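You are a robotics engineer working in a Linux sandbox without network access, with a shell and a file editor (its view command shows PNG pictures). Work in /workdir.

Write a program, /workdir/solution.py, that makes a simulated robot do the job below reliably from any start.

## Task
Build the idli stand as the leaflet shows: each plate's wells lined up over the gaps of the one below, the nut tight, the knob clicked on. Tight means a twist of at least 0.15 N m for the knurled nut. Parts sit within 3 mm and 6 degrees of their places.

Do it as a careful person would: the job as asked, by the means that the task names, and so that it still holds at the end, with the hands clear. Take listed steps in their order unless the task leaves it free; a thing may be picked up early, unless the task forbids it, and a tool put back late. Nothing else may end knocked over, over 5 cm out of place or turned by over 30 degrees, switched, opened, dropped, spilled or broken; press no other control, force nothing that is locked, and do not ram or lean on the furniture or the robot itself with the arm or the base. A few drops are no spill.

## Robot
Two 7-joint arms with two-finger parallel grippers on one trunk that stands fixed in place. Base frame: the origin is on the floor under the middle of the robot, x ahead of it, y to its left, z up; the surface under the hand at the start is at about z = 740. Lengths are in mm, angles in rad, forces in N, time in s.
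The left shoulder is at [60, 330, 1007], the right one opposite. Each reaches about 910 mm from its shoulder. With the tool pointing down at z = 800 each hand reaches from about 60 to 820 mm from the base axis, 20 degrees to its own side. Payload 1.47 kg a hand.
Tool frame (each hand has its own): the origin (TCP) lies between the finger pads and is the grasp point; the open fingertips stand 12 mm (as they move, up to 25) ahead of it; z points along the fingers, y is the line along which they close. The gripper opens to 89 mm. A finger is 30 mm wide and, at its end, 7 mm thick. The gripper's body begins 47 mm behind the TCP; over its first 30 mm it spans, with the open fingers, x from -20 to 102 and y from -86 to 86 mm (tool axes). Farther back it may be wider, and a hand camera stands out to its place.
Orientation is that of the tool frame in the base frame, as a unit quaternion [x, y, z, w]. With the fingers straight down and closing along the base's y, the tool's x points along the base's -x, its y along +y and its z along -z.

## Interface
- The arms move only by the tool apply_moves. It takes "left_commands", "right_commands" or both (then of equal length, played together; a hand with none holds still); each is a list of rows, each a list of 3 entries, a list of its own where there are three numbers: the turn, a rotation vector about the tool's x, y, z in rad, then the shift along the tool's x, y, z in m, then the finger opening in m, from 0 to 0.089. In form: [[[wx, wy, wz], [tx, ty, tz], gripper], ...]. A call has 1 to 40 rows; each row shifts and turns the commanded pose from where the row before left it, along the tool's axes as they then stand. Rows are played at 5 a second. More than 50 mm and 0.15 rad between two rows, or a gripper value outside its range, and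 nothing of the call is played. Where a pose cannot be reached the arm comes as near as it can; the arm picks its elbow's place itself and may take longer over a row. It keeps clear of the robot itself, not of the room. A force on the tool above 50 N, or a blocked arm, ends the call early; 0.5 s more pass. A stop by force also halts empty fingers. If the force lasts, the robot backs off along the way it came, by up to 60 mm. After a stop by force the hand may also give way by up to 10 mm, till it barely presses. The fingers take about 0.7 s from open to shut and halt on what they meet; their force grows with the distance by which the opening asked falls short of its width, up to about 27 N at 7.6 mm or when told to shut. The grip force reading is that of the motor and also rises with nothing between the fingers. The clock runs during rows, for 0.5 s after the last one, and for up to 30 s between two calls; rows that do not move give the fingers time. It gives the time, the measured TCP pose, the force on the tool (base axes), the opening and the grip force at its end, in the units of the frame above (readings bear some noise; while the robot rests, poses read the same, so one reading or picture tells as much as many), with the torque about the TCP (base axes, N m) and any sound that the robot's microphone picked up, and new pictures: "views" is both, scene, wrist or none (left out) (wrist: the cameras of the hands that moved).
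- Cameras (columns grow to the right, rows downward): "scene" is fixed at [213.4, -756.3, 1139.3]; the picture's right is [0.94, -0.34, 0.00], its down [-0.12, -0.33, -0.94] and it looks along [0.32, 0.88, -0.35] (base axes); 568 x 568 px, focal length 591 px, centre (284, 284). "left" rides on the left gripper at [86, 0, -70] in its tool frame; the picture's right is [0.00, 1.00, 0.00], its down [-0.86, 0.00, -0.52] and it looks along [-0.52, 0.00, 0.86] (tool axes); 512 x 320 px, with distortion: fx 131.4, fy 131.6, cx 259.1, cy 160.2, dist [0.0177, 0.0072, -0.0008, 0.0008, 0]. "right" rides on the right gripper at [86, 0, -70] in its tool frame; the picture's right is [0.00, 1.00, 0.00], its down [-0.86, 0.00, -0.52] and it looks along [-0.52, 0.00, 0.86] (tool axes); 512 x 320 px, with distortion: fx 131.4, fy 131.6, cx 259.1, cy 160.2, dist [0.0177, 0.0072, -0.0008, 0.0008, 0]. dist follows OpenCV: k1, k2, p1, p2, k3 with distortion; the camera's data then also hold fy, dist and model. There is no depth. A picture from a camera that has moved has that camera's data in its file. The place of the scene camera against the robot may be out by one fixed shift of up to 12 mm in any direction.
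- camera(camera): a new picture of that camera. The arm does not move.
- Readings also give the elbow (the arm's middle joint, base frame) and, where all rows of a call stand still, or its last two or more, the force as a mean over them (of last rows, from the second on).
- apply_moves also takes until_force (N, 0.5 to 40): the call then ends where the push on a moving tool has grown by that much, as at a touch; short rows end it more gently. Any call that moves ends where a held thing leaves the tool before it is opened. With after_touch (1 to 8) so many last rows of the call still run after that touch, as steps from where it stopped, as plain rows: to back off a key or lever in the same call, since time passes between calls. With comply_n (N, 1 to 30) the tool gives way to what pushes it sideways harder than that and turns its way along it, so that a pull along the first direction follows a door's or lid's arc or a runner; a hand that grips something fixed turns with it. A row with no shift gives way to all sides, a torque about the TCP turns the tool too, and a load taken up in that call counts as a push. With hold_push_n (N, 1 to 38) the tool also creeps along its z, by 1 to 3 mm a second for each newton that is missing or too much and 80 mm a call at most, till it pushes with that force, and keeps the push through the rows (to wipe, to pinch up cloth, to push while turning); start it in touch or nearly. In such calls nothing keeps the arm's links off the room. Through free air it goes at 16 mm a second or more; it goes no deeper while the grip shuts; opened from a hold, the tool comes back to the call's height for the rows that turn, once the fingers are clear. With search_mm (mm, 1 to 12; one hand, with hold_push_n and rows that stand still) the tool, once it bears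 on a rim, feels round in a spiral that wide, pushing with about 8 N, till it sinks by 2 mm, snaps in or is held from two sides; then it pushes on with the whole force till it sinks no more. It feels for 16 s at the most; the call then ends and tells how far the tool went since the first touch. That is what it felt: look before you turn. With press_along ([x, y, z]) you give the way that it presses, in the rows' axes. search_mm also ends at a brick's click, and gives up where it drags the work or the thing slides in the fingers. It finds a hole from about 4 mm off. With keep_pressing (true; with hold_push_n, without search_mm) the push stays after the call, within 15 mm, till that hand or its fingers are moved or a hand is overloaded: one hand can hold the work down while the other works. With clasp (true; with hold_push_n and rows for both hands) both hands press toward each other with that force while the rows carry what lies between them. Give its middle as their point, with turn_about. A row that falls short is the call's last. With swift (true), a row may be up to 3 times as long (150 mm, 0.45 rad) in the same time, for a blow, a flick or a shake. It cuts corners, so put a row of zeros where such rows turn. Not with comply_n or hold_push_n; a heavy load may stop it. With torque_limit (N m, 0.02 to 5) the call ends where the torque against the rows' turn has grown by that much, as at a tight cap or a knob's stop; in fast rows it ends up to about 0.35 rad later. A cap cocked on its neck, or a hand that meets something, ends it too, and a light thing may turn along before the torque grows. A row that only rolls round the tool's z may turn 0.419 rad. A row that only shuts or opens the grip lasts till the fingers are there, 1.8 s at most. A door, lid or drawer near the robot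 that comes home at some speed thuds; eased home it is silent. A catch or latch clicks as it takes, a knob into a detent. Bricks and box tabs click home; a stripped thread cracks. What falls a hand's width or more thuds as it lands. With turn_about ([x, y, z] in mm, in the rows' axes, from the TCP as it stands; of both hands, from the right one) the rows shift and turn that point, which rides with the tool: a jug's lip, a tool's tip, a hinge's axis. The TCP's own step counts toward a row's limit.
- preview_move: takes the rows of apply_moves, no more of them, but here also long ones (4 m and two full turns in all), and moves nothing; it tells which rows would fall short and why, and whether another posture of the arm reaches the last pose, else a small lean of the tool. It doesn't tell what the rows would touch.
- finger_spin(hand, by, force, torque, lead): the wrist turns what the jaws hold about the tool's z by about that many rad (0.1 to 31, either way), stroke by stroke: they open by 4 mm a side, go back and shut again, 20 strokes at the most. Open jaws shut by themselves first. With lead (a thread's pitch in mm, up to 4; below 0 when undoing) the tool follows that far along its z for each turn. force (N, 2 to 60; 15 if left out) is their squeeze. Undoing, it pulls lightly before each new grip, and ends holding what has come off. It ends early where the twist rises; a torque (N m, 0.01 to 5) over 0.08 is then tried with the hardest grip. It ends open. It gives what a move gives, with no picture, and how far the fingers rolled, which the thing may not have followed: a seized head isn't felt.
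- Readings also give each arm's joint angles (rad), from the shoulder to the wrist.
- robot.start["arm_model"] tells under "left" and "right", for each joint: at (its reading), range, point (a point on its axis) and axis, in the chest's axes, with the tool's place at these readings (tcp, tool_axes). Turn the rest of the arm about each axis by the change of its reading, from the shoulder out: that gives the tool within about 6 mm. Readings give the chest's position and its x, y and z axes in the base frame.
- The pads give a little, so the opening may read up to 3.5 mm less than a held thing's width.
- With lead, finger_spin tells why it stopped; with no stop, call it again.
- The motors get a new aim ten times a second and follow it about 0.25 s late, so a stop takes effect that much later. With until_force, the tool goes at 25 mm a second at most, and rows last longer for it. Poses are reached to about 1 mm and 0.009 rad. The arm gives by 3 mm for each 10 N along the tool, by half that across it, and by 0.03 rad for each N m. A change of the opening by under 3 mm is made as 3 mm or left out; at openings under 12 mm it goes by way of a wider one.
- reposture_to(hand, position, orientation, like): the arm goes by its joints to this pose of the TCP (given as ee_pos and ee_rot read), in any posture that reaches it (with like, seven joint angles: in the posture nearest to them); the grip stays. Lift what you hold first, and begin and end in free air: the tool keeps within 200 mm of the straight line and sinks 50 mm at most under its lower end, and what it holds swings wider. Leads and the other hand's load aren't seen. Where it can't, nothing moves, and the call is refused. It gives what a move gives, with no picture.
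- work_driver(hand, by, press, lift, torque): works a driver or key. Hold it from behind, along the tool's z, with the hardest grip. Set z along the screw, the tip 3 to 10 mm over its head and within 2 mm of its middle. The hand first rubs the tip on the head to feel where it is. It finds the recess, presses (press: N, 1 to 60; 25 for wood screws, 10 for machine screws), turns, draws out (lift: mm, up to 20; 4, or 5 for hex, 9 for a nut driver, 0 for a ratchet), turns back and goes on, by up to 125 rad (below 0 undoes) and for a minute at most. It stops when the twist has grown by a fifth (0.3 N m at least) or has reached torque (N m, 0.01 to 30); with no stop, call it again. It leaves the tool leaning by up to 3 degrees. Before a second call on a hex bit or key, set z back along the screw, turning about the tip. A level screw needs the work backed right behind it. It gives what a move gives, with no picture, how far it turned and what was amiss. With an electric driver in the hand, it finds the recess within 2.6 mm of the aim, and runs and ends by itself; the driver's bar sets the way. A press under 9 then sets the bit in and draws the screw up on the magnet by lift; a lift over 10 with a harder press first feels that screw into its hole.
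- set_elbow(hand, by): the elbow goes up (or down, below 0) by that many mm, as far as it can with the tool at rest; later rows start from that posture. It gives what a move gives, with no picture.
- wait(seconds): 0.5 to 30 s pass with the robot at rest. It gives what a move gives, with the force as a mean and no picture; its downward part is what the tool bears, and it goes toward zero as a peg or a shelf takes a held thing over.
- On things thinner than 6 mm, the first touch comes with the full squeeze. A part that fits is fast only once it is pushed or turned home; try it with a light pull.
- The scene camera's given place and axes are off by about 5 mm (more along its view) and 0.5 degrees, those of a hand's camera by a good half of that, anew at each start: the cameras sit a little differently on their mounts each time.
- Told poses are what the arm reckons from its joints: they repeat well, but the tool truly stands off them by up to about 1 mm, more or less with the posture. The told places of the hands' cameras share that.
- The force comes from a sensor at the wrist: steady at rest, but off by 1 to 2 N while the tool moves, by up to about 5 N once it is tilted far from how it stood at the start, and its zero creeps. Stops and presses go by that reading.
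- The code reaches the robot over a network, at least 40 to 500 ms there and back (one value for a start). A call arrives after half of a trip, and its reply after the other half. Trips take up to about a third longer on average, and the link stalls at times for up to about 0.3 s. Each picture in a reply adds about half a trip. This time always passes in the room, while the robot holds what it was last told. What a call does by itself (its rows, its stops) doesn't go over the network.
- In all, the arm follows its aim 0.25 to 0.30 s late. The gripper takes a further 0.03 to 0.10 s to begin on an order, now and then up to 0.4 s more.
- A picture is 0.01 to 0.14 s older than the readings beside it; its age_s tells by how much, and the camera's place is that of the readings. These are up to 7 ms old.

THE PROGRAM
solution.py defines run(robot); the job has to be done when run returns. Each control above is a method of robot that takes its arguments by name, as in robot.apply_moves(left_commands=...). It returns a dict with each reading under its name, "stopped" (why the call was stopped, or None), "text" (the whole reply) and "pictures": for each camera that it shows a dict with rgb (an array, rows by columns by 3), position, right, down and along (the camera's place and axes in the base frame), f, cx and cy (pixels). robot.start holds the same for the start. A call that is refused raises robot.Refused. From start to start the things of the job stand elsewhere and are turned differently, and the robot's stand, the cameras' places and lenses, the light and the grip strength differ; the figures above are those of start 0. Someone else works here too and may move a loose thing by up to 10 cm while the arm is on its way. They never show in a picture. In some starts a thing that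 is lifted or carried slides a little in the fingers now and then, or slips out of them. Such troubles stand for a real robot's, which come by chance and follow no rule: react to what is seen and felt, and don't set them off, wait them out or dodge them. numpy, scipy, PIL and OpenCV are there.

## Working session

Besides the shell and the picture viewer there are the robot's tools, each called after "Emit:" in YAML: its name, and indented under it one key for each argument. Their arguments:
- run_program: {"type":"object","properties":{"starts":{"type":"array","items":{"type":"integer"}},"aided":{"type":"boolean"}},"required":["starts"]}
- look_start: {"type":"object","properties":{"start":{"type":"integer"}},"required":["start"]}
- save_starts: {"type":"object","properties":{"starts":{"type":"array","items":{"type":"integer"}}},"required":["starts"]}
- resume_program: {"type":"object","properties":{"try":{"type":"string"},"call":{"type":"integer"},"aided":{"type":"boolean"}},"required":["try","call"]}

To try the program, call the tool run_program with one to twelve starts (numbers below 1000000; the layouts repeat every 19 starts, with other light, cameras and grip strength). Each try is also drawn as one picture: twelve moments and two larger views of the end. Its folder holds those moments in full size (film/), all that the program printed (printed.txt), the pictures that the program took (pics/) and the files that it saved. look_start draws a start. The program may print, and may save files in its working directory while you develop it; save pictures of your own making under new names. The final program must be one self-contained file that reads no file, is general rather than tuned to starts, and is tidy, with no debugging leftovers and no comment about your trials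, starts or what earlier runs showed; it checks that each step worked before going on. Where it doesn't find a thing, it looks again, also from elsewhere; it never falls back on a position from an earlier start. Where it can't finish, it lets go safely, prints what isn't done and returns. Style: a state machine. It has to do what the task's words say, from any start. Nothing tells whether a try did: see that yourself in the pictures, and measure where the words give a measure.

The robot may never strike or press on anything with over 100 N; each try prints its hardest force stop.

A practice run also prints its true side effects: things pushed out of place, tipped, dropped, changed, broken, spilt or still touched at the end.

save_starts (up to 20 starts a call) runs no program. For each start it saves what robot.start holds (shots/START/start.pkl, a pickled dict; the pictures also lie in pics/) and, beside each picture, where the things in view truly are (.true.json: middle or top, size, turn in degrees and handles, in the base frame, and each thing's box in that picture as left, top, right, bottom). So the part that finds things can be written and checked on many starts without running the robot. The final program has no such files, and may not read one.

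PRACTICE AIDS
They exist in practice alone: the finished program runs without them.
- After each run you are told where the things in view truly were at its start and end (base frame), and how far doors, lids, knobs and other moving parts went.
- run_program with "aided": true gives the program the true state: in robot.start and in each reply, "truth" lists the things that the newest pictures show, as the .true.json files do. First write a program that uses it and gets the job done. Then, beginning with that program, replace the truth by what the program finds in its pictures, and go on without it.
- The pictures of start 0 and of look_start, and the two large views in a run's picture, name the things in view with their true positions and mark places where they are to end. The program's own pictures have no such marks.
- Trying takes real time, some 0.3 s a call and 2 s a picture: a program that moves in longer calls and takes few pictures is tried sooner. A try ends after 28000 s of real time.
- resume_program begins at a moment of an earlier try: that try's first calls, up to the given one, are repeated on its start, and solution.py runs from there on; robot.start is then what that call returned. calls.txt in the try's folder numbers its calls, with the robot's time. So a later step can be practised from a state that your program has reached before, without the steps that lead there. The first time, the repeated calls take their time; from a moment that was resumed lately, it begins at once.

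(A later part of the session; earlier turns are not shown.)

```bash
cd /workdir/dev; cat m2_hand.py; sed -n 1,330p m4_plan.py
```

```text
class Arm:
    """One arm of the robot: its moves and its newest readings."""

    def __init__(self, robot, side):
        self.robot, self.side = robot, side
        self.model = Kinematics(robot.start, side)
        self.reply = robot.start
        self.aim = self.pose
        self.gap = 89.0
        self.mount = MOUNT
        self.parked = False
        self.load = None            # the kind of part that it holds
        self.heard = ""
        self.rod_offset = 0.0       # how far beyond the place where its camera sees it the rod is met

    def read(self, name):
        return np.array(self.reply[f"{self.side}_{name}"], float)

    @property
    def pose(self):
        out = shift(*self.read("ee_pos"))
        out[:3, :3] = Rotation.from_quat(self.read("ee_rot")).as_matrix()
        return out

    @property
    def joints(self):
        return self.read("joint angles")

    @property
    def opening(self):
        return float(self.read("opening"))

    def holds(self, kind):
        return self.gap == 0 and -5 < self.opening - kind.width < 3

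    def note(self, reply, aim):
        """Takes in the reply to a move, and makes sure that a held part is still there."""
        self.reply = reply
        self.aim = self.pose if reply["stopped"] else aim
        self.heard += str(reply.get("heard") or "")
        if self.load and not self.holds(self.load):
            lost, self.load = self.load, None
            raise Trouble(f"the {lost.name} has left the fingers")

    def view(self):
        picture = self.reply["pictures"][self.side]
        axes = np.transpose([picture[axis] for axis in ("right", "down", "along")])
        camera = np.eye(4)
        camera[:3, :3] = Rotation.from_matrix(axes).as_matrix()
        return View(picture, placed(camera @ np.linalg.inv(MOUNT), self.read("ee_pos")), self.mount, self.opening)

    def play(self, poses, **options):
        """Sends the tool through these poses, one row each; tells whether nothing stopped it."""
        poses = list(poses)
        while poses:
            batch, poses = poses[:40], poses[40:]
            steps = np.linalg.inv([self.aim] + batch[:-1]) @ batch
            rows = [[Rotation.from_matrix(step[:3, :3]).as_rotvec().tolist(), (step[:3, 3] / 1000).tolist(),
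                     self.gap / 1000] for step in steps]
            extra = {key: value for key, value in options.items() if key != "views" or not poses}
            self.note(self.robot.apply_moves(**{f"{self.side}_commands": rows}, **extra), batch[-1])
            if self.reply["stopped"]:
                return False
        return True

    def steps(self, keys, stride):
        poses, last = [], self.aim
        for key in keys:
            distance, angle = apart(last, key)
            poses += list(blend(last, key, int(max(distance / stride, angle / 0.11)) + 1))
            last = key
        return poses

    def move(self, *keys, stride=25.0, **options):
        """A move through free air."""
        for _ in range(2):
            poses = self.steps(keys, stride)
            if not self.play(poses + [poses[-1]] * 2, **options):
                raise Trouble(f"the {self.side} arm was stopped: {self.reply['stopped']}")
            distance, angle = apart(self.pose, self.aim)
            if distance < 3 and angle < 0.025:
                return
            self.aim, keys = self.pose, keys[-1:]
        raise Trouble(f"the {self.side} arm fell short")

    def look(self, *keys, stride=25.0):
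        self.move(*(keys or [self.aim]), stride=stride, views="wrist")
        if self.side not in self.reply["pictures"]:
            self.reply["pictures"] = self.robot.camera(camera=self.side)["pictures"]
        return self.view()

    def home_in(self, goal):
        """Comes down to a pose in three steps, making up for the arm's sideways error after each."""
        error = np.zeros(3)
        for height, stride, gain in ((6, 10, 1.0), (3, 2, 1.0), (0, 2, 0.5)):
            self.move(moved(goal, height * UP - error), stride=stride)
            error += gain * (self.pose - goal)[:3, 3] * [1, 1, 0]
        return moved(goal, -error)

    def feel(self, goal, force, stride):
        """A slow move that ends at a touch; tells whether there was one."""
        return not self.play(self.steps([goal], stride), until_force=force)

    def grip(self, gap):
        self.gap, self.load = gap, None
        self.play([self.aim] * 2)

    def take(self, kind):
        """Shuts the fingers on a part."""
        self.grip(0)
        if not self.holds(kind):
            raise Trouble(f"the fingers missed the {kind.name}")
        self.load = kind

    def spin(self, **options):
        self.reply = self.robot.finger_spin(hand=self.side, **options)
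        self.aim, self.gap = self.pose, self.opening

    def reposture(self, q):
        """Goes to a posture along the straight line between the joint angles."""
        start = self.joints
        pieces = int(np.abs(q - start).max() / 1.0) + 1
        for share in np.arange(1, pieces + 1) / pieces:
            like = start + share * (q - start)
            pose = self.model.frames(like)[1]
            self.parked = False
            self.note(self.robot.reposture_to(
                hand=self.side, position=pose[:3, 3].tolist(),
                orientation=Rotation.from_matrix(pose[:3, :3]).as_quat().tolist(), like=like.tolist()), pose)
            if self.reply["stopped"]:
                raise Trouble(f"the {self.side} arm was stopped: {self.reply['stopped']}")


# ------------------------------------------------------------------------------------- world

SURE = 0.42                 # the least share of an outline that a picture must show
MOST_SLIDE = 38.0           # how far the stand may be drawn from its place


class World:
    """What is known of the table."""

    def __init__(self):
        self.parts = []             # the loose ones
        self.stack = []             # the kinds that are on the rod
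        self.spots = []             # flat places that discs have left
        self.stand = None           # its frame at z = 0, turned as the top plate is
        self.home = None            # where it stood at first
        self.lower_yaw = None       # of the plate under the top one
        self.leaflet = self.ground = None
        self.front_x = np.inf       # nothing lay nearer to the table's front edge
        self.nut_tight = False

    @property
    def seat_z(self):
        return BOSS_Z + sum(kind.length for kind in self.stack)

    @property
    def top_disc(self):
        """The radius and the height of the stand's topmost disc."""
        heights = [BOSS_Z + sum(kind.length for kind in self.stack[:i]) + top.rim_z
                   for i, top in enumerate(self.stack) if top.hang]
        return (PLATE.radius, heights[-1]) if heights else (FOOT_RADIUS, TABLE_Z + 4)

    def rest_z(self, kind):
        """Where the next part comes to rest on the rod."""
        return {NUT: THREAD_START_Z, KNOB: KNOB_REST_Z}.get(kind, self.seat_z)

    def stand_shape(self):
        """The rod and what lies on it from the top disc up, with the origin at seat_z."""
        shape, z = Shape(), 0.0
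        for kind in reversed(self.stack):
            z -= kind.length
            loose = kind is KNOB or kind is NUT and not self.nut_tight
            shape += kind.shape.raised(self.rest_z(kind) - self.seat_z if loose else z)
            if kind.hang:
                break
        if KNOB not in self.stack:
            shape += Shape(((ROD_RADIUS, 0.0, ROD_TOP - 2 - self.seat_z),))
        return shape if self.stack else shape + FOOT.raised(-BOSS_Z)

    @property
    def wells_height(self):
        """The top plate's height above seat_z, or None where no plate shows."""
        if self.stack and HOOD not in self.stack:
            return -PLATE.length - SPACER.length * (self.stack[-1] is SPACER)
        return None

    @property
    def askew(self):
        """How far the top plate is turned out of line with the one below, as far as that shows."""
        if self.lower_yaw is None or self.wells_height is None:
            return 0.0
        return wrap(yaw_of(self.stand) - self.lower_yaw - WELL_PITCH / 2, WELL_PITCH)

    def measure_lower(self, views):
        """Corrects the yaw of the plate under the top one, if close pictures clearly show it turned."""
        middle = shift(*self.stand[:2, 3], self.seat_z + self.wells_height)
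        yaws = self.lower_yaw + np.arange(0, WELL_PITCH, DEG)
        shown = [support(plate_below, middle @ turn("z", yaw), views).mean() for yaw in yaws]
        shown = ndimage.gaussian_filter1d(shown, 1.0, mode="wrap")
        if shown.max() > max(SURE, shown[0] + 0.1):
            self.lower_yaw = yaws[shown.argmax()]

    def measure_stand(self, guess, views, spread):
        """The stand's frame near a guess, and the share of its outline that the pictures show."""
        shape, pose, wells = self.stand_shape(), guess @ shift(0, 0, self.seat_z), self.wells_height
        pose, shown = fit(shape, pose, views, [spread, spread, 1.5, 0, 0, 0.03 * (wells is not None)])
        if wells is not None:
            pose, shown = fit(shape, best_yaw(pose, views, wells), views, [1.5, 1.5, 1, 0, 0, 0.04])
        return placed(pose, pose[:3, 3] * [1, 1, 0]), shown.mean()

    def measure_part(self, part, views):
        """A loose part's pose from close pictures, and the share of its outline that each of them shows."""
        if part.kind.hang:
            return measure_big(part, views)
        if part.lowest > BOARD_Z + 12:
            return measure_small(part, views, (part.lowest - 7, part.lowest + 2), True)
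        floors = self.ground.at(self.ground.floor, part.middle + ring(part.kind.radius + 10, 0, 8))
        gap = self.floor_gap(part, part.middle)
        pose, shown = measure_small(part, views, (floors.min(), floors.max()), np.ptp(floors) > 0 or gap < 10)
        sunk, ray = np.clip(floors.min() - 1.3 - Part(part.kind, pose).lowest, 0, 3), views[-1].eye - pose[:3, 3]
        return moved(pose, sunk * ray / max(ray[2], np.hypot(*ray[:2]))), shown

    def measure_neighbours(self, part, views):
        """Corrects the places of the small parts that stand round a part, from close pictures of it."""
        for other in self.parts:
            near = other is not part and np.linalg.norm(other.middle - part.middle) < 80
            if near and not (other.kind.hang or other.measured):
                pose, shown = fit(other.kind.shape, other.pose, views, [4, 4, 1, 0, 0, 0])
                if shown.mean() > 0.55:
                    other.pose = pose

    def find_stand(self, views):
        """The stand's frame in pictures from above, or None."""
        radius, z = self.top_disc
        places = [place for place in Ground(views, z).discs(radius) if self.clearance(place[None], 40, []) > 0]
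        if self.stand is not None:
            places.insert(0, self.stand[:3, 3] + z * UP)
        rod = Shape(((ROD_RADIUS, self.seat_z, ROD_TOP - 2),)).raised(-ROD_TOP)
        best = 0.3, None
        for place in places[:9]:
            close = near_views(views, place)
            stand, shown = self.measure_stand(shift(*place[:2], 0), close, 3)
            if HOOD not in self.stack:
                shown = min(shown, 0.15 + support(rod, stand @ shift(0, 0, ROD_TOP), close).mean())
            best = max(best, (shown, stand), key=lambda found: found[0])
        return best[1]

    def fallen_discs(self, views):
        """Measurements of discs that lie by the stand or lean on it."""
        rims = leaning_rims(views, self.stand[:3, 3], lambda points: self.clearance(points[..., None, :], 0, []) > 0)
        return [found for found in (measure_disc([rim], views) for rim in rims) if self.distance_of(found[-1]) > 50]

    def on_top(self, kind, views):
        """The small part of a kind that lies on the stack's top disc, in a list."""
        floor = self.top_disc[1] - 2
        if kind is SPACER:
            ground = Ground(views, floor + 8)
            parts = [Part(kind, shift(*place[:2], floor)) for place in ground.spots(ground.brass, 0.06)]
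        else:
            close = near_views(views, self.stand[:3, 3] + floor * UP, 5)
            guesses = [turn("z", way) @ shift(far, 0, floor + 8 - far / 8) @ turn("y", 10 * DEG)
                       for far, step in ((32, 45), (56, 24)) for way in np.arange(0, 360, step) * DEG]
            pose, shown = best_fit(fit(kind.shape, self.stand @ guess, close, [6, 6, 3, 0.08, 0.08, 0])
                                   for guess in guesses)
            parts = [Part(kind, pose)] if shown.mean() > 0.4 else []
        return [part for part in parts if 16 < self.distance_of(part) < PLATE.radius + 3][:1]

    def peeping(self, views):
        """The spacers, not found otherwise, of which a sliver shows from under the stack's rims."""
        ground, stand = Ground(views, TABLE_Z + 11), self.stand[:3, 3]
        at_rims = np.abs(np.linalg.norm((ground.points - stand)[..., :2], axis=-1) - PLATE.radius) < 11
        parts = [Part(SPACER, shift(*stand + (PLATE.radius - 3) * heading(bearing(place - stand)) + TABLE_Z * UP))
                 for place in ground.blobs(ground.mean(ground.brass, 0, 4) * at_rims, 0.08, 25)]
        return [part for part in parts
                if all(np.linalg.norm((part.middle - other.middle)[:2]) > 30 for other in self.parts)]

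    def update(self, views):
        """Takes in pictures from above."""
        leaflet, wanted, fallen, perched = find_leaflet(views), STEPS[len(self.stack):], [], []
        self.leaflet = self.leaflet if leaflet is None else leaflet
        self.stand = self.find_stand(views)
        self.home = self.stand if self.home is None else self.home
        if self.stand is not None and self.ground and wanted:
            if wanted[0].hang:
                fallen = self.fallen_discs(views)
            else:
                perched = self.on_top(wanted[0], views)
                perched += [part for part in self.parts if self.distance_of(part) < 8 and part.doubt < 0.5]
        if self.leaflet is not None:
            sheet = [(up * np.tan(LEAFLET_LEAN) - 6, along * (LEAFLET_WIDTH + 20), up)
                     for up in np.linspace(-3, LEAFLET_HEIGHT, 8) for along in np.linspace(-0.5, 0.5, 8)]
            for view in views:
                view.hide(apply(self.leaflet, sheet))
        if self.stand is not None:
            solids = [(FOOT_RADIUS + 4, TABLE_Z, TABLE_Z + 6), (16, TABLE_Z, ROD_TOP)]
            solids += [(PLATE.radius + 3, BOSS_Z - 4, self.top_disc[1] + 12 * len(perched))] if self.stack else []
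            for view, (radius, *ends) in product(views, solids):
                view.hide(apply(self.stand, np.vstack([ring(radius, z, 24) for z in np.linspace(*ends, 6)])))
        self.ground = Ground(views, BOARD_Z + 8)
        before, self.parts = self.parts, perched + find_parts(self.ground, views, wanted, fallen)
        found = sum(part.kind is SPACER for part in self.parts)
        if self.stand is not None and self.stack and found < wanted.count(SPACER):
            self.parts += self.peeping(views)
        for part in self.parts:
            for old in before:
                if old.kind is part.kind and np.linalg.norm((old.middle - part.middle)[:2]) < 15:
                    part.blocked, part.top, part.doubt = old.blocked, old.top, max(part.doubt, old.doubt)
        if not before:
            self.front_x = min((part.middle[0] for part in self.parts if part.kind.hang), default=MAP_X[0])

    def distance_of(self, part):
        """How far a part lies from the rod."""
        return np.linalg.norm((part.middle - self.stand[:3, 3])[:2])

    def is_stray(self, part):
        """Whether a part lies on the stack or close by it."""
        return self.distance_of(part) < PLATE.radius + part.kind.radius + 12

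    def outward(self, part):
        return unit((part.middle - self.stand[:3, 3]) * [1, 1, 0])

    def way_out(self, part):
        """The level shift that takes a part out from under the stack's discs."""
        radius, z = self.top_disc
        edge = apply(part.pose, ring(part.kind.radius, part.kind.rim_z, 24)) - self.stand[:3, 3]
        nearest = np.hypot(edge[:, 0], edge[:, 1])[edge[:, 2] < z - 3].min(initial=np.inf)
        return self.outward(part) * max(radius + 6 - nearest, 0)

    def way_aside(self):
        """The shift of the stand that best frees a small part of the next kind from beside it, or None."""
        if len(self.stack) == len(STEPS) or STEPS[len(self.stack)].hang:
            return None
        stand, ways = self.stand[:3, 3], []
        for part, offset in product(self.parts, np.vstack([ring(far, 0, 24) for far in (24, 34)])):
            if part.kind is STEPS[len(self.stack)] and 50 < self.distance_of(part) < 150 and part.lowest < BOSS_Z - 8:
                foot = stand + offset + ring(FOOT_RADIUS + 4, TABLE_Z, 24)
                if (np.linalg.norm(stand + offset - self.home[:3, 3]) < MOST_SLIDE
                        and self.ground.at(self.ground.floor, foot).max() == TABLE_Z
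                        and self.clearance(foot, PLATE.radius - FOOT_RADIUS, self.pillars(but=part)) > 0):
                    ways.append((np.linalg.norm((part.middle - stand - offset)[:2]) - self.distance_of(part), offset))
        gain, offset = max(ways, key=lambda way: way[0], default=(0, None))
        return offset if gain > 8 else None

    def stand_pillars(self):
        if self.stand is None:
            return [(550, 100, 300, ROD_TOP + 20)]
        x, y = self.stand[:2, 3]
        disc_z = self.seat_z - sum(kind.length for kind in self.stack[-1:]) + 1
        rod = (x, y, KNOB.radius, ROD_TOP + 20) if KNOB in self.stack else (x, y, ROD_RADIUS + 1, ROD_TOP)
        if self.stack and self.stack[-1].hang:
            return [(x, y, PLATE.radius + 1, self.top_disc[1]), (x, y, 36, disc_z), (x, y, 10, self.seat_z), rod]
        return [(x, y, PLATE.radius + 1, disc_z - 9), (x, y, 12, self.seat_z), rod]

    def pillars(self, but=None):
        return [pillar for part in self.parts if part is not but for pillar in part.pillars()]

    def floor_gap(self, part, points):
        """The room that a part would have round it on the table below each of some points."""
        below = (points * [1, 1, 0] + TABLE_Z * UP)[..., None, :]
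        return self.clearance(below, part.kind.radius, self.pillars(but=part) + self.stand_pillars())

    def clearance(self, points, radii, pillars):
        """The least gap between balls and the leaflet or the pillars, for each set of balls."""
        gap = np.full(points.shape[:-1], 100.0)
        for x, y, radius, top in pillars:
            gap = np.minimum(gap, np.maximum(np.hypot(points[..., 0] - x, points[..., 1] - y) - radius,
                                             points[..., 2] - top))
        if self.leaflet is not None:
            back, along, up = np.moveaxis(apply(np.linalg.inv(self.leaflet), points), -1, 0)
            gap = np.minimum(gap, np.maximum.reduce([
                up * np.sin(LEAFLET_LEAN) - back * np.cos(LEAFLET_LEAN),
                np.abs(along) - LEAFLET_WIDTH / 2 - 10, up - LEAFLET_HEIGHT]) - 4)
        return (gap - radii).min(-1, initial=100)


# ---------------------------------------------------------------------------------- planning

TRAVEL_Z = 1030.0
LEAN = 37 * DEG             # of the fingers, so that the rod passes the palm
PLAY = 14.0                 # how much wider than a part the fingers open
RIM_WIDTH = 6.0             # what they allow for the rim of a disc
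HOVER = 32.0                # how high it passes over the rod
BACK_OFF = shift(0, 0, -60)  # from a part that the fingers have let go
FACINGS = np.arange(24) * 15 * DEG
TOO_COSTLY = 3.0


def crowding(gap, wanted):
    """0 with the wanted gap to spare, 1 at a touch."""
    return np.clip(1 - gap / wanted, 0, 3) ** 2


def fingers(kind, lean, depth, lift):
    """The tool in a part's frame, with the far corner of the fingertips so deep beyond its axis."""
    tip_rise = 2 * FINGER_HALF_WIDTH * abs(np.sin(lean))
    rise = np.clip(depth * np.tan(lean), -tip_rise, tip_rise)
    return (shift(depth, 0, kind.grip_z + 0.75 + lift + rise) @ hand_pose(0, lean)
            @ shift(FINGER_HALF_WIDTH, 0, -finger_reach(kind.width)))


def grasps(part, for_rod, cramped):
    """Ways to take a part from above: its frame, the tool in that frame, and a cost."""
    kind = part.kind
    styles = [(37, 23, 0, 0.0)]
    if not kind.hang and tilt_of(part.pose) > 30 * DEG:
        styles += [(lean, depth, 2.5, 0.2 + abs(lean - 37) / 80 + 0.2 * (depth < 5))
                   for lean in (30, 37, 45, 53) + (() if for_rod else (70, 90))
                   for depth in (kind.radius - 2, 15, 4)[:3 if cramped else 2]]
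    elif not for_rod:
        styles += [(0, 15, 0, 0.1), (-37, 1, 0, 0.0), (-50, 1, 0, 0.1), (-58, 1, 0, 0.3)]
        if cramped:
            styles += [(lean, depth, lift, 0.04 * lift + 0.2 * (depth < 10)) for lean, depth, lift in
                       product((0, 15, 26), (5, 15), (0,) if kind.hang else (0, 3, 5.5))]
    elif not kind.hang:
        styles += [(37, 23, 2, 0.1)]
    poses = [part.pose, part.flipped] if part.lying and kind is not KNOB else [] if part.overturned else [part.pose]
    for pose in (pose for pose in poses if pose[:3, 2] @ part.top > -0.5):
        downhill = bearing(-pose[2, :3])
        for facing, (lean, depth, lift, cost) in product(FACINGS[:1] if part.lying else FACINGS, styles):
            tool = fingers(kind, lean * DEG, depth, lift)
            if kind is PLATE:
                yield pose, turn("z", facing) @ tool, cost
            else:
                yield pose @ turn("z", downhill + facing), tool, cost


def at_rim(kind, slope, depth, play):
    """The tool in the frame of a disc's rim, sloping down to it, the lower finger so deep under it."""
    opening = RIM_WIDTH + PLAY
    return (shift(-kind.radius, 0, -1) @ turn("y", np.pi / 2 + slope) @ turn("z", np.pi / 2)
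            @ shift(0, opening / 2 - play, depth - finger_reach(opening)))


def pinches(part):
    """Ways to take a disc by its rim, a plate between its wells: its frame, the tool in that frame, and a cost."""
    styles = ((15, 14, 5, 0.0), (35, 14, 2.5, 0.1), (35, 9, 1, 0.25), (35, 5, 0, 0.45))
    for facing, (slope, depth, play, cost), roll in product(FACINGS, styles, (0, np.pi)):
        off = abs(wrap(facing, WELL_PITCH)) * (part.kind is PLATE)
        if off < 35 * DEG:
            tool = part.rim @ turn("z", facing) @ at_rim(part.kind, slope * DEG, depth, play) @ turn("z", roll)
            yield part.pose, np.linalg.inv(part.pose) @ tool, cost + 0.3 * (off > 20 * DEG)


def sideways(tool):
    return unit(tool[:3, 1] * [1, 1, 0])


def way_in(ready, skew, shoulder):
    """The way down to a part: a pose at travelling height, and three from which it is looked at.

    skew sets the first two looks aside; where the camera is over the fingers, they also stand back."""
    back = -100 * ready[:3, 2] * [1, 1, 0] * (ready[2, 0] > 0.1)
    first, second = (moved(ready, (skew + across) * sideways(ready) + back + 72 * UP) for across in (40, -40))
    out = (first[:3, 3] - shoulder) * [1, 1, 0]
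    entry = shoulder * [1, 1, 0] + TRAVEL_Z * UP + out * np.clip(600 / np.linalg.norm(out), 0.75, 1)
    return [placed(ready, entry), first, second, moved(ready, 22 * UP)]


def between(keys, counts):
```

```bash
cd /workdir/dev; sed -n 330,730p m4_plan.py
```

```text
def between(keys, counts):
    """So many even steps from each pose or point to the next."""
    return np.concatenate([blend(a, b, count) if np.ndim(a) == 2 else np.linspace(a, b, count + 1)[1:]
                           for a, b, count in zip(keys, keys[1:], counts)])


@dataclass
class Goal:
    """Where a part is to be put, on the rod or with its lowest point on a flat spot, and how it is held for that."""
    kind: Kind
    position: np.ndarray
    yaws: np.ndarray
    on_rod: bool

    lift = 55.0             # how high the part is carried; no higher, so that a fall is short
    exact = True            # whether it is known how the part lies in the fingers

    @property
    def width(self):
        return self.kind.width

    def grasps(self, part, cramped):
        return grasps(part, self.on_rod, cramped)

    def frame(self, part, planned):
        """The frame in which a part is taken, for one that was planned before it was measured."""
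        return part.frame_like(planned)

    def ready(self, grasp, hold):
        """The pose from which the fingers go straight to the grasp."""
        return moved(grasp, 8 * ((grasp @ hold)[:3, 2] if self.kind.hang else UP))

    def settled(self, hold):
        """A hold after the fingers have shut and squared the part between them."""
        return placed(swing(hold[:3, 2], unit(hold[:3, 2] * [1, 0, 1])) @ hold, hold[:3, 3] * [1, 0, 1])

    def tools(self, frame, hold):
        """The poses in which the tool may end with a part that was taken in this frame."""
        rest = frame if Part(self.kind, frame).lying and not self.on_rod else levelled(frame)
        height = 0.0 if self.on_rod else rest[2, 3] - Part(self.kind, rest).lowest
        return [placed(turn("z", yaw - yaw_of(rest)) @ rest, self.position + height * UP) @ np.linalg.inv(hold)
                for yaw in self.yaws]

    def way_down(self, tool):
        """The poses that lead down to the tool's last one."""
        heights = ROD_TOP - self.position[2] + np.array([HOVER, 0]) if self.on_rod else (self.lift, self.lift - 35)
        return [moved(tool, height * UP) for height in (*heights, 0)]


class SideGoal(Goal):
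    """A flat spot on which a small part is laid on its side, so that it can be taken from its other end."""

    def grasps(self, part, cramped):
        kind, pose = part.kind, part.pose if part.pose[2, 2] < 0 else part.flipped
        for facing, lean, height in product(FACINGS, (37, 45, 53), (4, 8.5)):
            tool = fingers(kind, lean * DEG, kind.radius - 2, height - kind.grip_z)
            yield pose @ turn("z", facing), about_middle(kind, turn("x", np.pi)) @ tool, height / 20

    def tools(self, frame, hold):
        return super().tools(turn("y", np.pi / 2), hold)


class LooseGoal(Goal):
    """A flat spot for a small part on its side that is taken from any side, and left to turn in the fingers."""
    exact = False

    @property
    def width(self):
        return np.hypot(self.kind.width, self.kind.length)

    def grasps(self, part, cramped):
        return grasps(Part(self.kind, self.frame(part, np.eye(4))), False, True)

    def frame(self, part, planned):
        return placed(planned, np.append(part.middle[:2], part.lowest))


class RimGoal(Goal):
    """A flat spot for a disc that is taken by its rim, and laid there with its hub up."""
    lift = 135.0
    exact = False
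    width = RIM_WIDTH

    def grasps(self, part, cramped):
        return pinches(part)

    def ready(self, grasp, hold):
        normal = (grasp @ hold)[:3, 2]
        return moved(grasp, 22 * unit(np.cross(normal, np.cross(normal, grasp[:3, 2]))))

    def settled(self, hold):
        rim = hold @ shift(0, 0, self.kind.rim_z)
        outward = self.kind.radius * unit(np.cross(rim[:3, 2], np.cross(rim[:3, 2], UP)))
        flat = swing(rim[:3, 2], np.sign(rim[:3, 2] * [0, 1, 0]))
        return shift(*(rim[:3, 3] + outward) * [1, 0, 1]) @ flat @ shift(*-rim[:3, 3] - outward) @ hold

    def tools(self, frame, hold):
        tool = at_rim(self.kind, 35 * DEG, 5, 0) @ turn("z", np.pi * (hold[1, 2] < 0))
        return shift(*self.position + 12 * UP) @ turn("z", self.yaws) @ tool


@dataclass
class Pick:
    """A plan to take a part."""
    arm: Arm
    part: Part
    hold: np.ndarray        # the part's frame in the tool's axes
    grasp: np.ndarray
    skew: float
    postures: tuple         # at the start and at the end of the way down
    goal: Goal
    cost: float

    @property
    def by_rim(self):
        return isinstance(self.goal, RimGoal)


@dataclass
class Carry:
    """A plan to bring a held part to a goal."""
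    cost: float
    keys: list
    way_down: list


class Planner:
    """Chooses grasps, postures and paths that stay in reach and clear of things."""

    def __init__(self, world, arms):
        self.world, self.arms = world, arms
        self.columns = {arm: (*arm.model.shoulder[:2], 90, arm.model.shoulder[2] + 90) for arm in arms}

    def room(self, poses, balls, pillars):
        """The least gap between things and balls that ride on the tool, for each path."""
        points = apply(np.array(poses), balls[:, :3])
        return self.world.clearance(points, balls[:, 3], [*pillars, *self.columns.values()]).min(-1)

    def floor_cost(self, tool, balls):
        points = apply(tool, balls[:, :3])
        under = points[..., 2] - balls[:, 3] - self.world.ground.at(self.world.ground.floor, points)
        return crowding(under, np.where(balls[:, 3] < 10, 2, 10)).max()

    def efforts(self, arm, starts, paths):
        """What it costs an arm to follow tool paths from postures, and the postures in which it ends."""
        track, miss = arm.model.follow(np.array(starts), np.array(paths))
        strain, links = arm.model.strain(track), arm.model.link_balls(track)
        pillars = self.world.stand_pillars() + [column for other, column in self.columns.items() if other is not arm]
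        gap = np.minimum(self.world.clearance(links, 65, pillars), links[..., 2].min(-1) - 830)
        given = np.maximum(arm.model.strain(np.array(starts)) - 0.9, 0)
        costs = strain.max(1) - given + 0.3 * strain.mean(1) + crowding(gap.min(1), 25)
        return np.where((miss < 0.004) & (costs < 1.4), costs, np.inf), track[:, -1]

    def postures(self, arm, path):
        """The ways for an arm to follow a path: (cost, first posture, last posture)."""
        ends = arm.model.postures(path[-1], 3)
        if not ends:
            return []
        keys = [path[-1], *path[::-1]]
        back = between(keys, [int(apart(a, b)[0] / 90) + 1 for a, b in zip(keys, keys[1:])])
        return [way for way in zip(*self.efforts(arm, ends, [back] * len(ends)), ends) if way[0] < np.inf]

    def placings(self, arm, part, frame, hold, goal, known):
        """The tool poses in which a held part can end at a goal: (pose, cost of crowding, ways down)."""
        found = []
        for tool in goal.tools(frame, hold):
            key = (arm.side, *np.rint(tool[:3, :3] * 50).flat, *np.rint(tool[:3, 3]))
            if key not in known:
                path, balls = goal.way_down(tool), gripper_balls(goal.width + PLAY / 2)
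                cost = (self.floor_cost(tool, balls) + crowding(self.room(path, balls, self.world.pillars(but=part)), 8)
                        + crowding(self.room(path, balls, self.world.stand_pillars()), 2 if goal.on_rod else 15))
                known[key] = cost, self.postures(arm, [tool @ BACK_OFF] + path) if cost < 1 else []
            if known[key][1]:
                found.append((tool, *known[key]))
        return found

    def hazard(self, part, points):
        """How bad a fall from each of some points would be: high, on to other things or by the table's edge."""
        gap = self.world.floor_gap(part, points)
        brink = self.world.front_x + 70 * (not part.kind.hang) - points[..., 0]
        return (0.3 + np.clip(1 - gap / 30, 0, 2) + np.clip(brink / 30, 0, 3)) * (points[..., 2] - TABLE_Z) / 100

    def tracks(self, part, start, goal):
        """The safest level lines for a part's middle: (risk, bend, end).  For the rod they end beside the stand."""
        stand, near = np.append(self.world.stand[:2, 3], start[2]), part.kind.radius + PLATE.radius + 12
        ends = [np.append(goal.position[:2], start[2])]
        if goal.on_rod:
            ends = stand + np.vstack([ring(near + more, 0, 16) for more in (4, 45, 90)])
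        found = []
        for end in ends:
            aside, high = unit(np.cross(UP, end - start)), (ROD_TOP + HOVER - start[2]) * UP
            onward = [end + high, stand + high] if goal.on_rod else [end, end]
            lines = np.array([between([start, start, (start + end) / 2 + bend * aside, end, *onward], [1, 6, 6, 2, 6])
                              for bend in (0, 60, -60, 130, -130, 210, -210)])
            lengths = np.linalg.norm(np.diff(lines, axis=1), axis=2)
            risks = (self.hazard(part, (lines[:, 1:] + lines[:, :-1]) / 2) * lengths).sum(1) / 1500
            passing = np.linalg.norm(lines[:, :13] - stand, axis=2).min(1)
            risks[passing < min(near, np.linalg.norm(start - stand) - 2)] = np.inf
            found += [(risks[i], lines[i, 6], end) for i in np.argsort(risks)[:1 if goal.on_rod else 4]]
        return sorted((track for track in found if track[0] < np.inf), key=lambda track: track[0])[:12]

    def carry(self, arm, q, part, tool, hold, goal, known):
        """The best way to a goal for a part that is held in this posture and pose, or None."""
        kind, pillars = part.kind, self.world.pillars(but=part) + self.world.stand_pillars()
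        middle = hold @ shift(0, 0, kind.length / 2)
        rim = apply(hold, ring(kind.radius - 10, (kind.length - kind.hang) / 2, 16))
        balls = np.vstack([gripper_balls(goal.width), np.column_stack([rim, np.full(16, 18 if kind is KNOB else 12)])])
        placings = sorted(self.placings(arm, part, tool @ hold, hold, goal, known), key=lambda placing: (
            placing[1] + min(cost + 0.15 * np.abs(first - q).max() for cost, first, _ in placing[2])))[:8]
        for higher in (0, 45):
            start, plans = moved(tool @ middle, higher * UP), []
            for (risk, bend, foot), (last, cost, _) in product(self.tracks(part, start[:3, 3], goal), placings):
                way, end = goal.way_down(last), last @ middle
                frames = [start, placed(blend(start, end, 2)[0], bend), placed(end, foot),
                          placed(end, np.append(foot[:2], (way[0] @ middle)[2, 3]))]
                keys = list(frames @ np.linalg.inv(middle))
                detour = 0.05 * apart(tool, last)[1] + apart(keys[-1], way[0])[0] / 600
                plans.append(Carry(risk + cost + detour, keys, way))
            if not plans:
                continue
            paths = np.array([between([tool, *plan.keys, *plan.way_down, plan.way_down[-1] @ BACK_OFF],
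                                      [1, 5, 5, 3, 3, 1, 2, 1]) for plan in plans])
            spare = min(12, max(self.room([tool], balls, pillars), 1))
            costs = (np.array([plan.cost for plan in plans]) + self.efforts(arm, [q] * len(paths), paths)[0]
                     + 2 * crowding(self.room(paths[:, 1:17], balls, pillars), spare))
            if costs.min() < TOO_COSTLY - 1:
                return replace(plans[costs.argmin()], cost=costs.min())
        return None

    def grasp_cost(self, arm, part, goal, grasp, hold, skew):
        """What a grasp costs for coming near the table or the things round the part."""
        balls, loose = gripper_balls(goal.width + PLAY), self.world.pillars(but=part)
        cost = sum(0.7 * (np.cos(facing_of(grasp) - facing) ** 2 > 0.7) for facing in part.blocked)
        if not part.kind.hang and 0 < tilt_of(part.pose) < 30 * DEG and not self.world.is_stray(part):
            loose.append((*(part.middle - 14 * unit(part.pose[:3, 2] * [1, 1, 0]))[:2], 7, part.lowest + 9))
        ready = goal.ready(grasp, hold)
        keys = way_in(ready, skew, arm.model.shoulder)
        path = np.concatenate([*np.linspace(keys[:-1], keys[1:], 9), [ready, grasp]])
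        spare = np.clip(self.world.distance_of(part) - PLATE.radius - part.kind.radius - 15, 2, 20)
        return (cost + self.floor_cost(path[-2:], balls) + crowding(self.room(path, balls, loose), 5)
                + crowding(self.room(path, balls, self.world.stand_pillars()), spare))

    def picks(self, arm, part, goal, known):
        """The better ways for this arm to take a part, each with a guess at the cost of placing it."""
        found, bound = [], TOO_COSTLY
        for frame, tool, style in goal.grasps(part, self.world.distance_of(part) < part.kind.radius + 110):
            grasp, hold = frame @ tool, np.linalg.inv(tool)
            cost, skew = min((style + self.grasp_cost(arm, part, goal, grasp, hold, skew) + abs(skew) / 400, skew)
                             for skew in (0, 40, -40))
            if cost > bound:
                continue
            path = way_in(goal.ready(grasp, hold), skew, arm.model.shoulder) + [grasp]
            for effort, *postures in self.postures(arm, path):
                guess = min((crowded + more + 0.15 * np.abs(first - postures[1]).max()
                             for _, crowded, ways in self.placings(arm, part, frame, hold, goal, known)
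                             for more, first, _ in ways), default=np.inf)
                if cost + effort + guess < bound:
                    found.append((guess, Pick(arm, part, hold, grasp, skew, postures, goal, cost + effort)))
                    bound = min(bound, cost + effort + guess + 0.5)
        return found

    def rod_goal(self, kind):
        world = self.world
        yaws = FACINGS
        if kind is PLATE and world.stack:
            yaws = yaw_of(world.stand) + (np.arange(3) + 0.5) * WELL_PITCH
        return Goal(kind, world.stand[:3, 3] + world.rest_z(kind) * UP, yaws, True)

    def home_goal(self, part, sort):
        """The place where a part lies or lay, moved clear of the stack."""
        world = self.world
        overlap = max(part.kind.radius + PLATE.radius + 6 - world.distance_of(part), 0)
        place = part.middle + overlap * world.outward(part)
        floor = world.ground.at(world.ground.floor, place + ring(0.7 * part.kind.radius, 0, 8)).max()
        return sort(part.kind, np.append(place[:2], floor), FACINGS, False)

    def spot_goals(self, part, sort):
        """The free spots, those nearest to the robot's middle first, and last the part's own."""
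        world = self.world
        spots = sorted(world.spots, key=lambda spot: np.hypot(*spot[:2]))
        goals = [sort(part.kind, spot, FACINGS, False) for spot in spots] + [self.home_goal(part, sort)]
        things = [(x, y, radius, np.inf) for x, y, radius, _ in world.pillars(but=part) + world.stand_pillars()]
        return [goal for goal in goals
                if world.clearance(goal.position[None], max(part.kind.radius + 2, 40), things) > -6]

    def best_pick(self, parts, goal, busy):
        """The best way for either arm to take one of these parts to a goal, or None."""
        known, guesses, best = {}, [], (np.inf, None)
        for part in parts:
            risk = min((track[0] for track in self.tracks(part, part.middle + goal.lift * UP, goal)), default=1.0)
            for arm in self.arms:
                if np.linalg.norm(part.middle - arm.model.shoulder) < 950:
                    dislike = part.doubt + 0.1 * (arm is not busy) + 0.3 * tilt_of(part.pose)
                    guesses += [(pick.cost + guess + risk + dislike, dislike, pick)
                                for guess, pick in self.picks(arm, part, goal, known)]
        for n, (guess, dislike, pick) in enumerate(sorted(guesses, key=lambda entry: entry[0])[:30]):
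            if guess > best[0] or n > 5 and guess > best[0] - 0.3:
                break
            lifted = moved(pick.grasp, self.world.way_out(pick.part) + goal.lift * UP)
            carry = self.carry(pick.arm, pick.postures[1], pick.part, lifted, goal.settled(pick.hold), goal, known)
            if carry and pick.cost + carry.cost + dislike < best[0]:
                best = pick.cost + carry.cost + dislike, replace(pick, cost=pick.cost + carry.cost)
        return best[1]

    def handy_yaws(self, part, goal, busy):
        """The yaws in which a part on its side is best laid on a spot, to go from there to the rod."""
        yaws, costs, place = FACINGS[::3], [], self.world.parts.index(part)
        for yaw in yaws:
            pose = placed(turn("z", yaw) @ turn("y", np.pi / 2), goal.position + part.kind.radius * UP)
            self.world.parts[place] = part.put(pose)
            pick = self.best_pick([self.world.parts[place]], self.rod_goal(part.kind), busy)
            costs.append(pick.cost if pick else np.inf)
        self.world.parts[place] = part
        return yaws[np.array(costs) < min(min(costs) + 0.3, TOO_COSTLY)]

    def choose(self, kind, busy):
        """How to go on with a part of this kind; one that has fallen by the stand is taken first."""
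        parts = [part for part in self.world.parts if part.kind is kind]
        strays = [part for part in parts if self.world.is_stray(part) and part.doubt < 1]
        others = [part for part in parts if part not in strays]
        return self.choose_among(strays, busy) or self.choose_among(others, busy)

    def choose_among(self, parts, busy):
        """The way to take one of some parts: straight to the rod, or first to a handier spot."""
        best = self.best_pick(parts, self.rod_goal(parts[0].kind), busy) if parts else None
        if best and best.cost < 1.9:
            return best
        for exact, part in product((True, False), sorted(parts, key=lambda part: part.doubt)):
            if not exact and (best or not (part.kind.hang or part.lying)):
                continue
            if part.kind.hang:
                sort = Goal if exact else RimGoal
            else:
                sort = SideGoal if part.overturned else Goal if exact else LooseGoal
            for goal in self.spot_goals(part, sort):
                if np.linalg.norm(goal.position - part.middle) > 30 or part.lying or part.overturned:
                    first = self.best_pick([part], goal, busy)
                    if first and (sort is SideGoal or exact and part.lying):
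                        handy = self.best_pick([part], replace(goal, yaws=self.handy_yaws(part, goal, busy)), busy)
                        first = handy or (first if sort is SideGoal else None)
                    if first and (not best or first.cost + 0.5 < best.cost):
                        return first
        return best

    def easiest(self, paths, kind, busy):
        """Of some paths for an open hand to the part on top of the stack, the easiest: (arm, first posture, path)."""
        balls, options = gripper_balls(kind.width + PLAY), []
        for arm, path in product(self.arms, paths):
            cost = crowding(self.room(path, balls, self.world.pillars()), 20) + 0.1 * (arm is not busy)
            options += [(cost + effort + 0.05 * abs(q[6]), arm, q, path) for effort, q, _ in self.postures(arm, path)]
        if not options:
            raise Trouble(f"no arm reaches the {kind.name} on the stand")
        return min(options, key=lambda option: option[0])[1:]

    def lookout(self, arm, view, direction):
        """The posture in which a camera on one side of the stand sees most of what lies round it, or None."""
        stand = self.world.stand[:3, 3]
        eye = stand + 150 * heading(direction) + 1070 * UP
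        round_it = stand + np.vstack([ring(far, 780, 12) for far in (50, 130)])
        tools = [placed(hand_pose(facing, lean * DEG) @ MOUNT, eye) @ np.linalg.inv(MOUNT)
                 for facing, lean in product(FACINGS[::2], (-15, 5, 25, 40))]
        shares = [sample(view.open, view.project(apply(view.tool @ np.linalg.inv(tool), round_it))[None]).mean()
                  for tool in tools]
        options = [(0.3 * arm.model.strain(q) + 0.03 * np.abs(q - arm.joints).max() - share, q)
                   for tool, share in zip(tools, shares)
                   if share > 0.6 and self.room([tool], gripper_balls(89), []) > 30
                   for q in arm.model.postures(tool, 2)]
        return min(options, key=lambda option: option[0], default=(0, None))[1]

    def retreat(self, arm):
        """The poses that take an empty hand out from among the things, up to travelling height."""
        start, ways = arm.aim, []
        inward = unit((arm.model.shoulder - start[:3, 3]) * [1, 1, 0])
        for back, pull, share in product((40, 0), (0, 70, 160), (0, 0.5, 1)):
            out = start @ shift(0, 0, -back)
            top = swing(out[:3, 2], unit((1 - share) * out[:3, 2] - share * UP)) @ out
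            top = placed(top, np.append((out[:3, 3] + pull * inward)[:2], max(ROD_TOP + 85, out[2, 3])))
            ways.append((0.2 * (not back) + pull / 2000 + 0.05 * share, [out, moved(out, 25 * UP), top]))
        paths = np.array([between([start, *keys], [2, 1, 8]) for _, keys in ways])
        gaps = self.room(paths[:, 2:], gripper_balls(arm.opening), self.world.pillars() + self.world.stand_pillars())
        efforts = np.minimum(self.efforts(arm, [arm.joints] * len(ways), paths)[0], 2)
        return ways[np.argmin([cost for cost, _ in ways] + efforts + 2 * crowding(gaps, 12))][1]

    def routes(self, arm, q):
        """Lists of postures that lead an empty hand to one in free air, the roomiest first."""
        model, start = arm.model, arm.joints
        pillars, middle, rated = self.world.pillars() + self.world.stand_pillars(), (start + q) / 2, []
        for via in (middle, middle - [0, 0.25, 0, 0, 0, 0, 0], middle - [0, 0.5, 0, 0.3, 0, 0, 0],
                    np.array([middle[0], -0.4, middle[2], 1.9, 0, 1.5, middle[6]])):
            line = np.vstack([np.linspace(start, via, 14), np.linspace(via, q, 14)])
            tool = model.frames(line)[1]
            gaps = np.min([self.room(tool[:, None], gripper_balls(arm.opening), pillars),
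                           tool[:, 2, 3] - min(870, tool[0, 2, 3] - 10),
                           self.world.clearance(model.link_balls(line), 65, pillars)], 0)
            if gaps[1:].min() > min(gaps[0] - 1, 0):
                rated.append((min(gaps[1:].min(), 25), [q] if via is middle else [via, q]))
        return [route for _, route in sorted(rated, key=lambda pair: -pair[0])]
```

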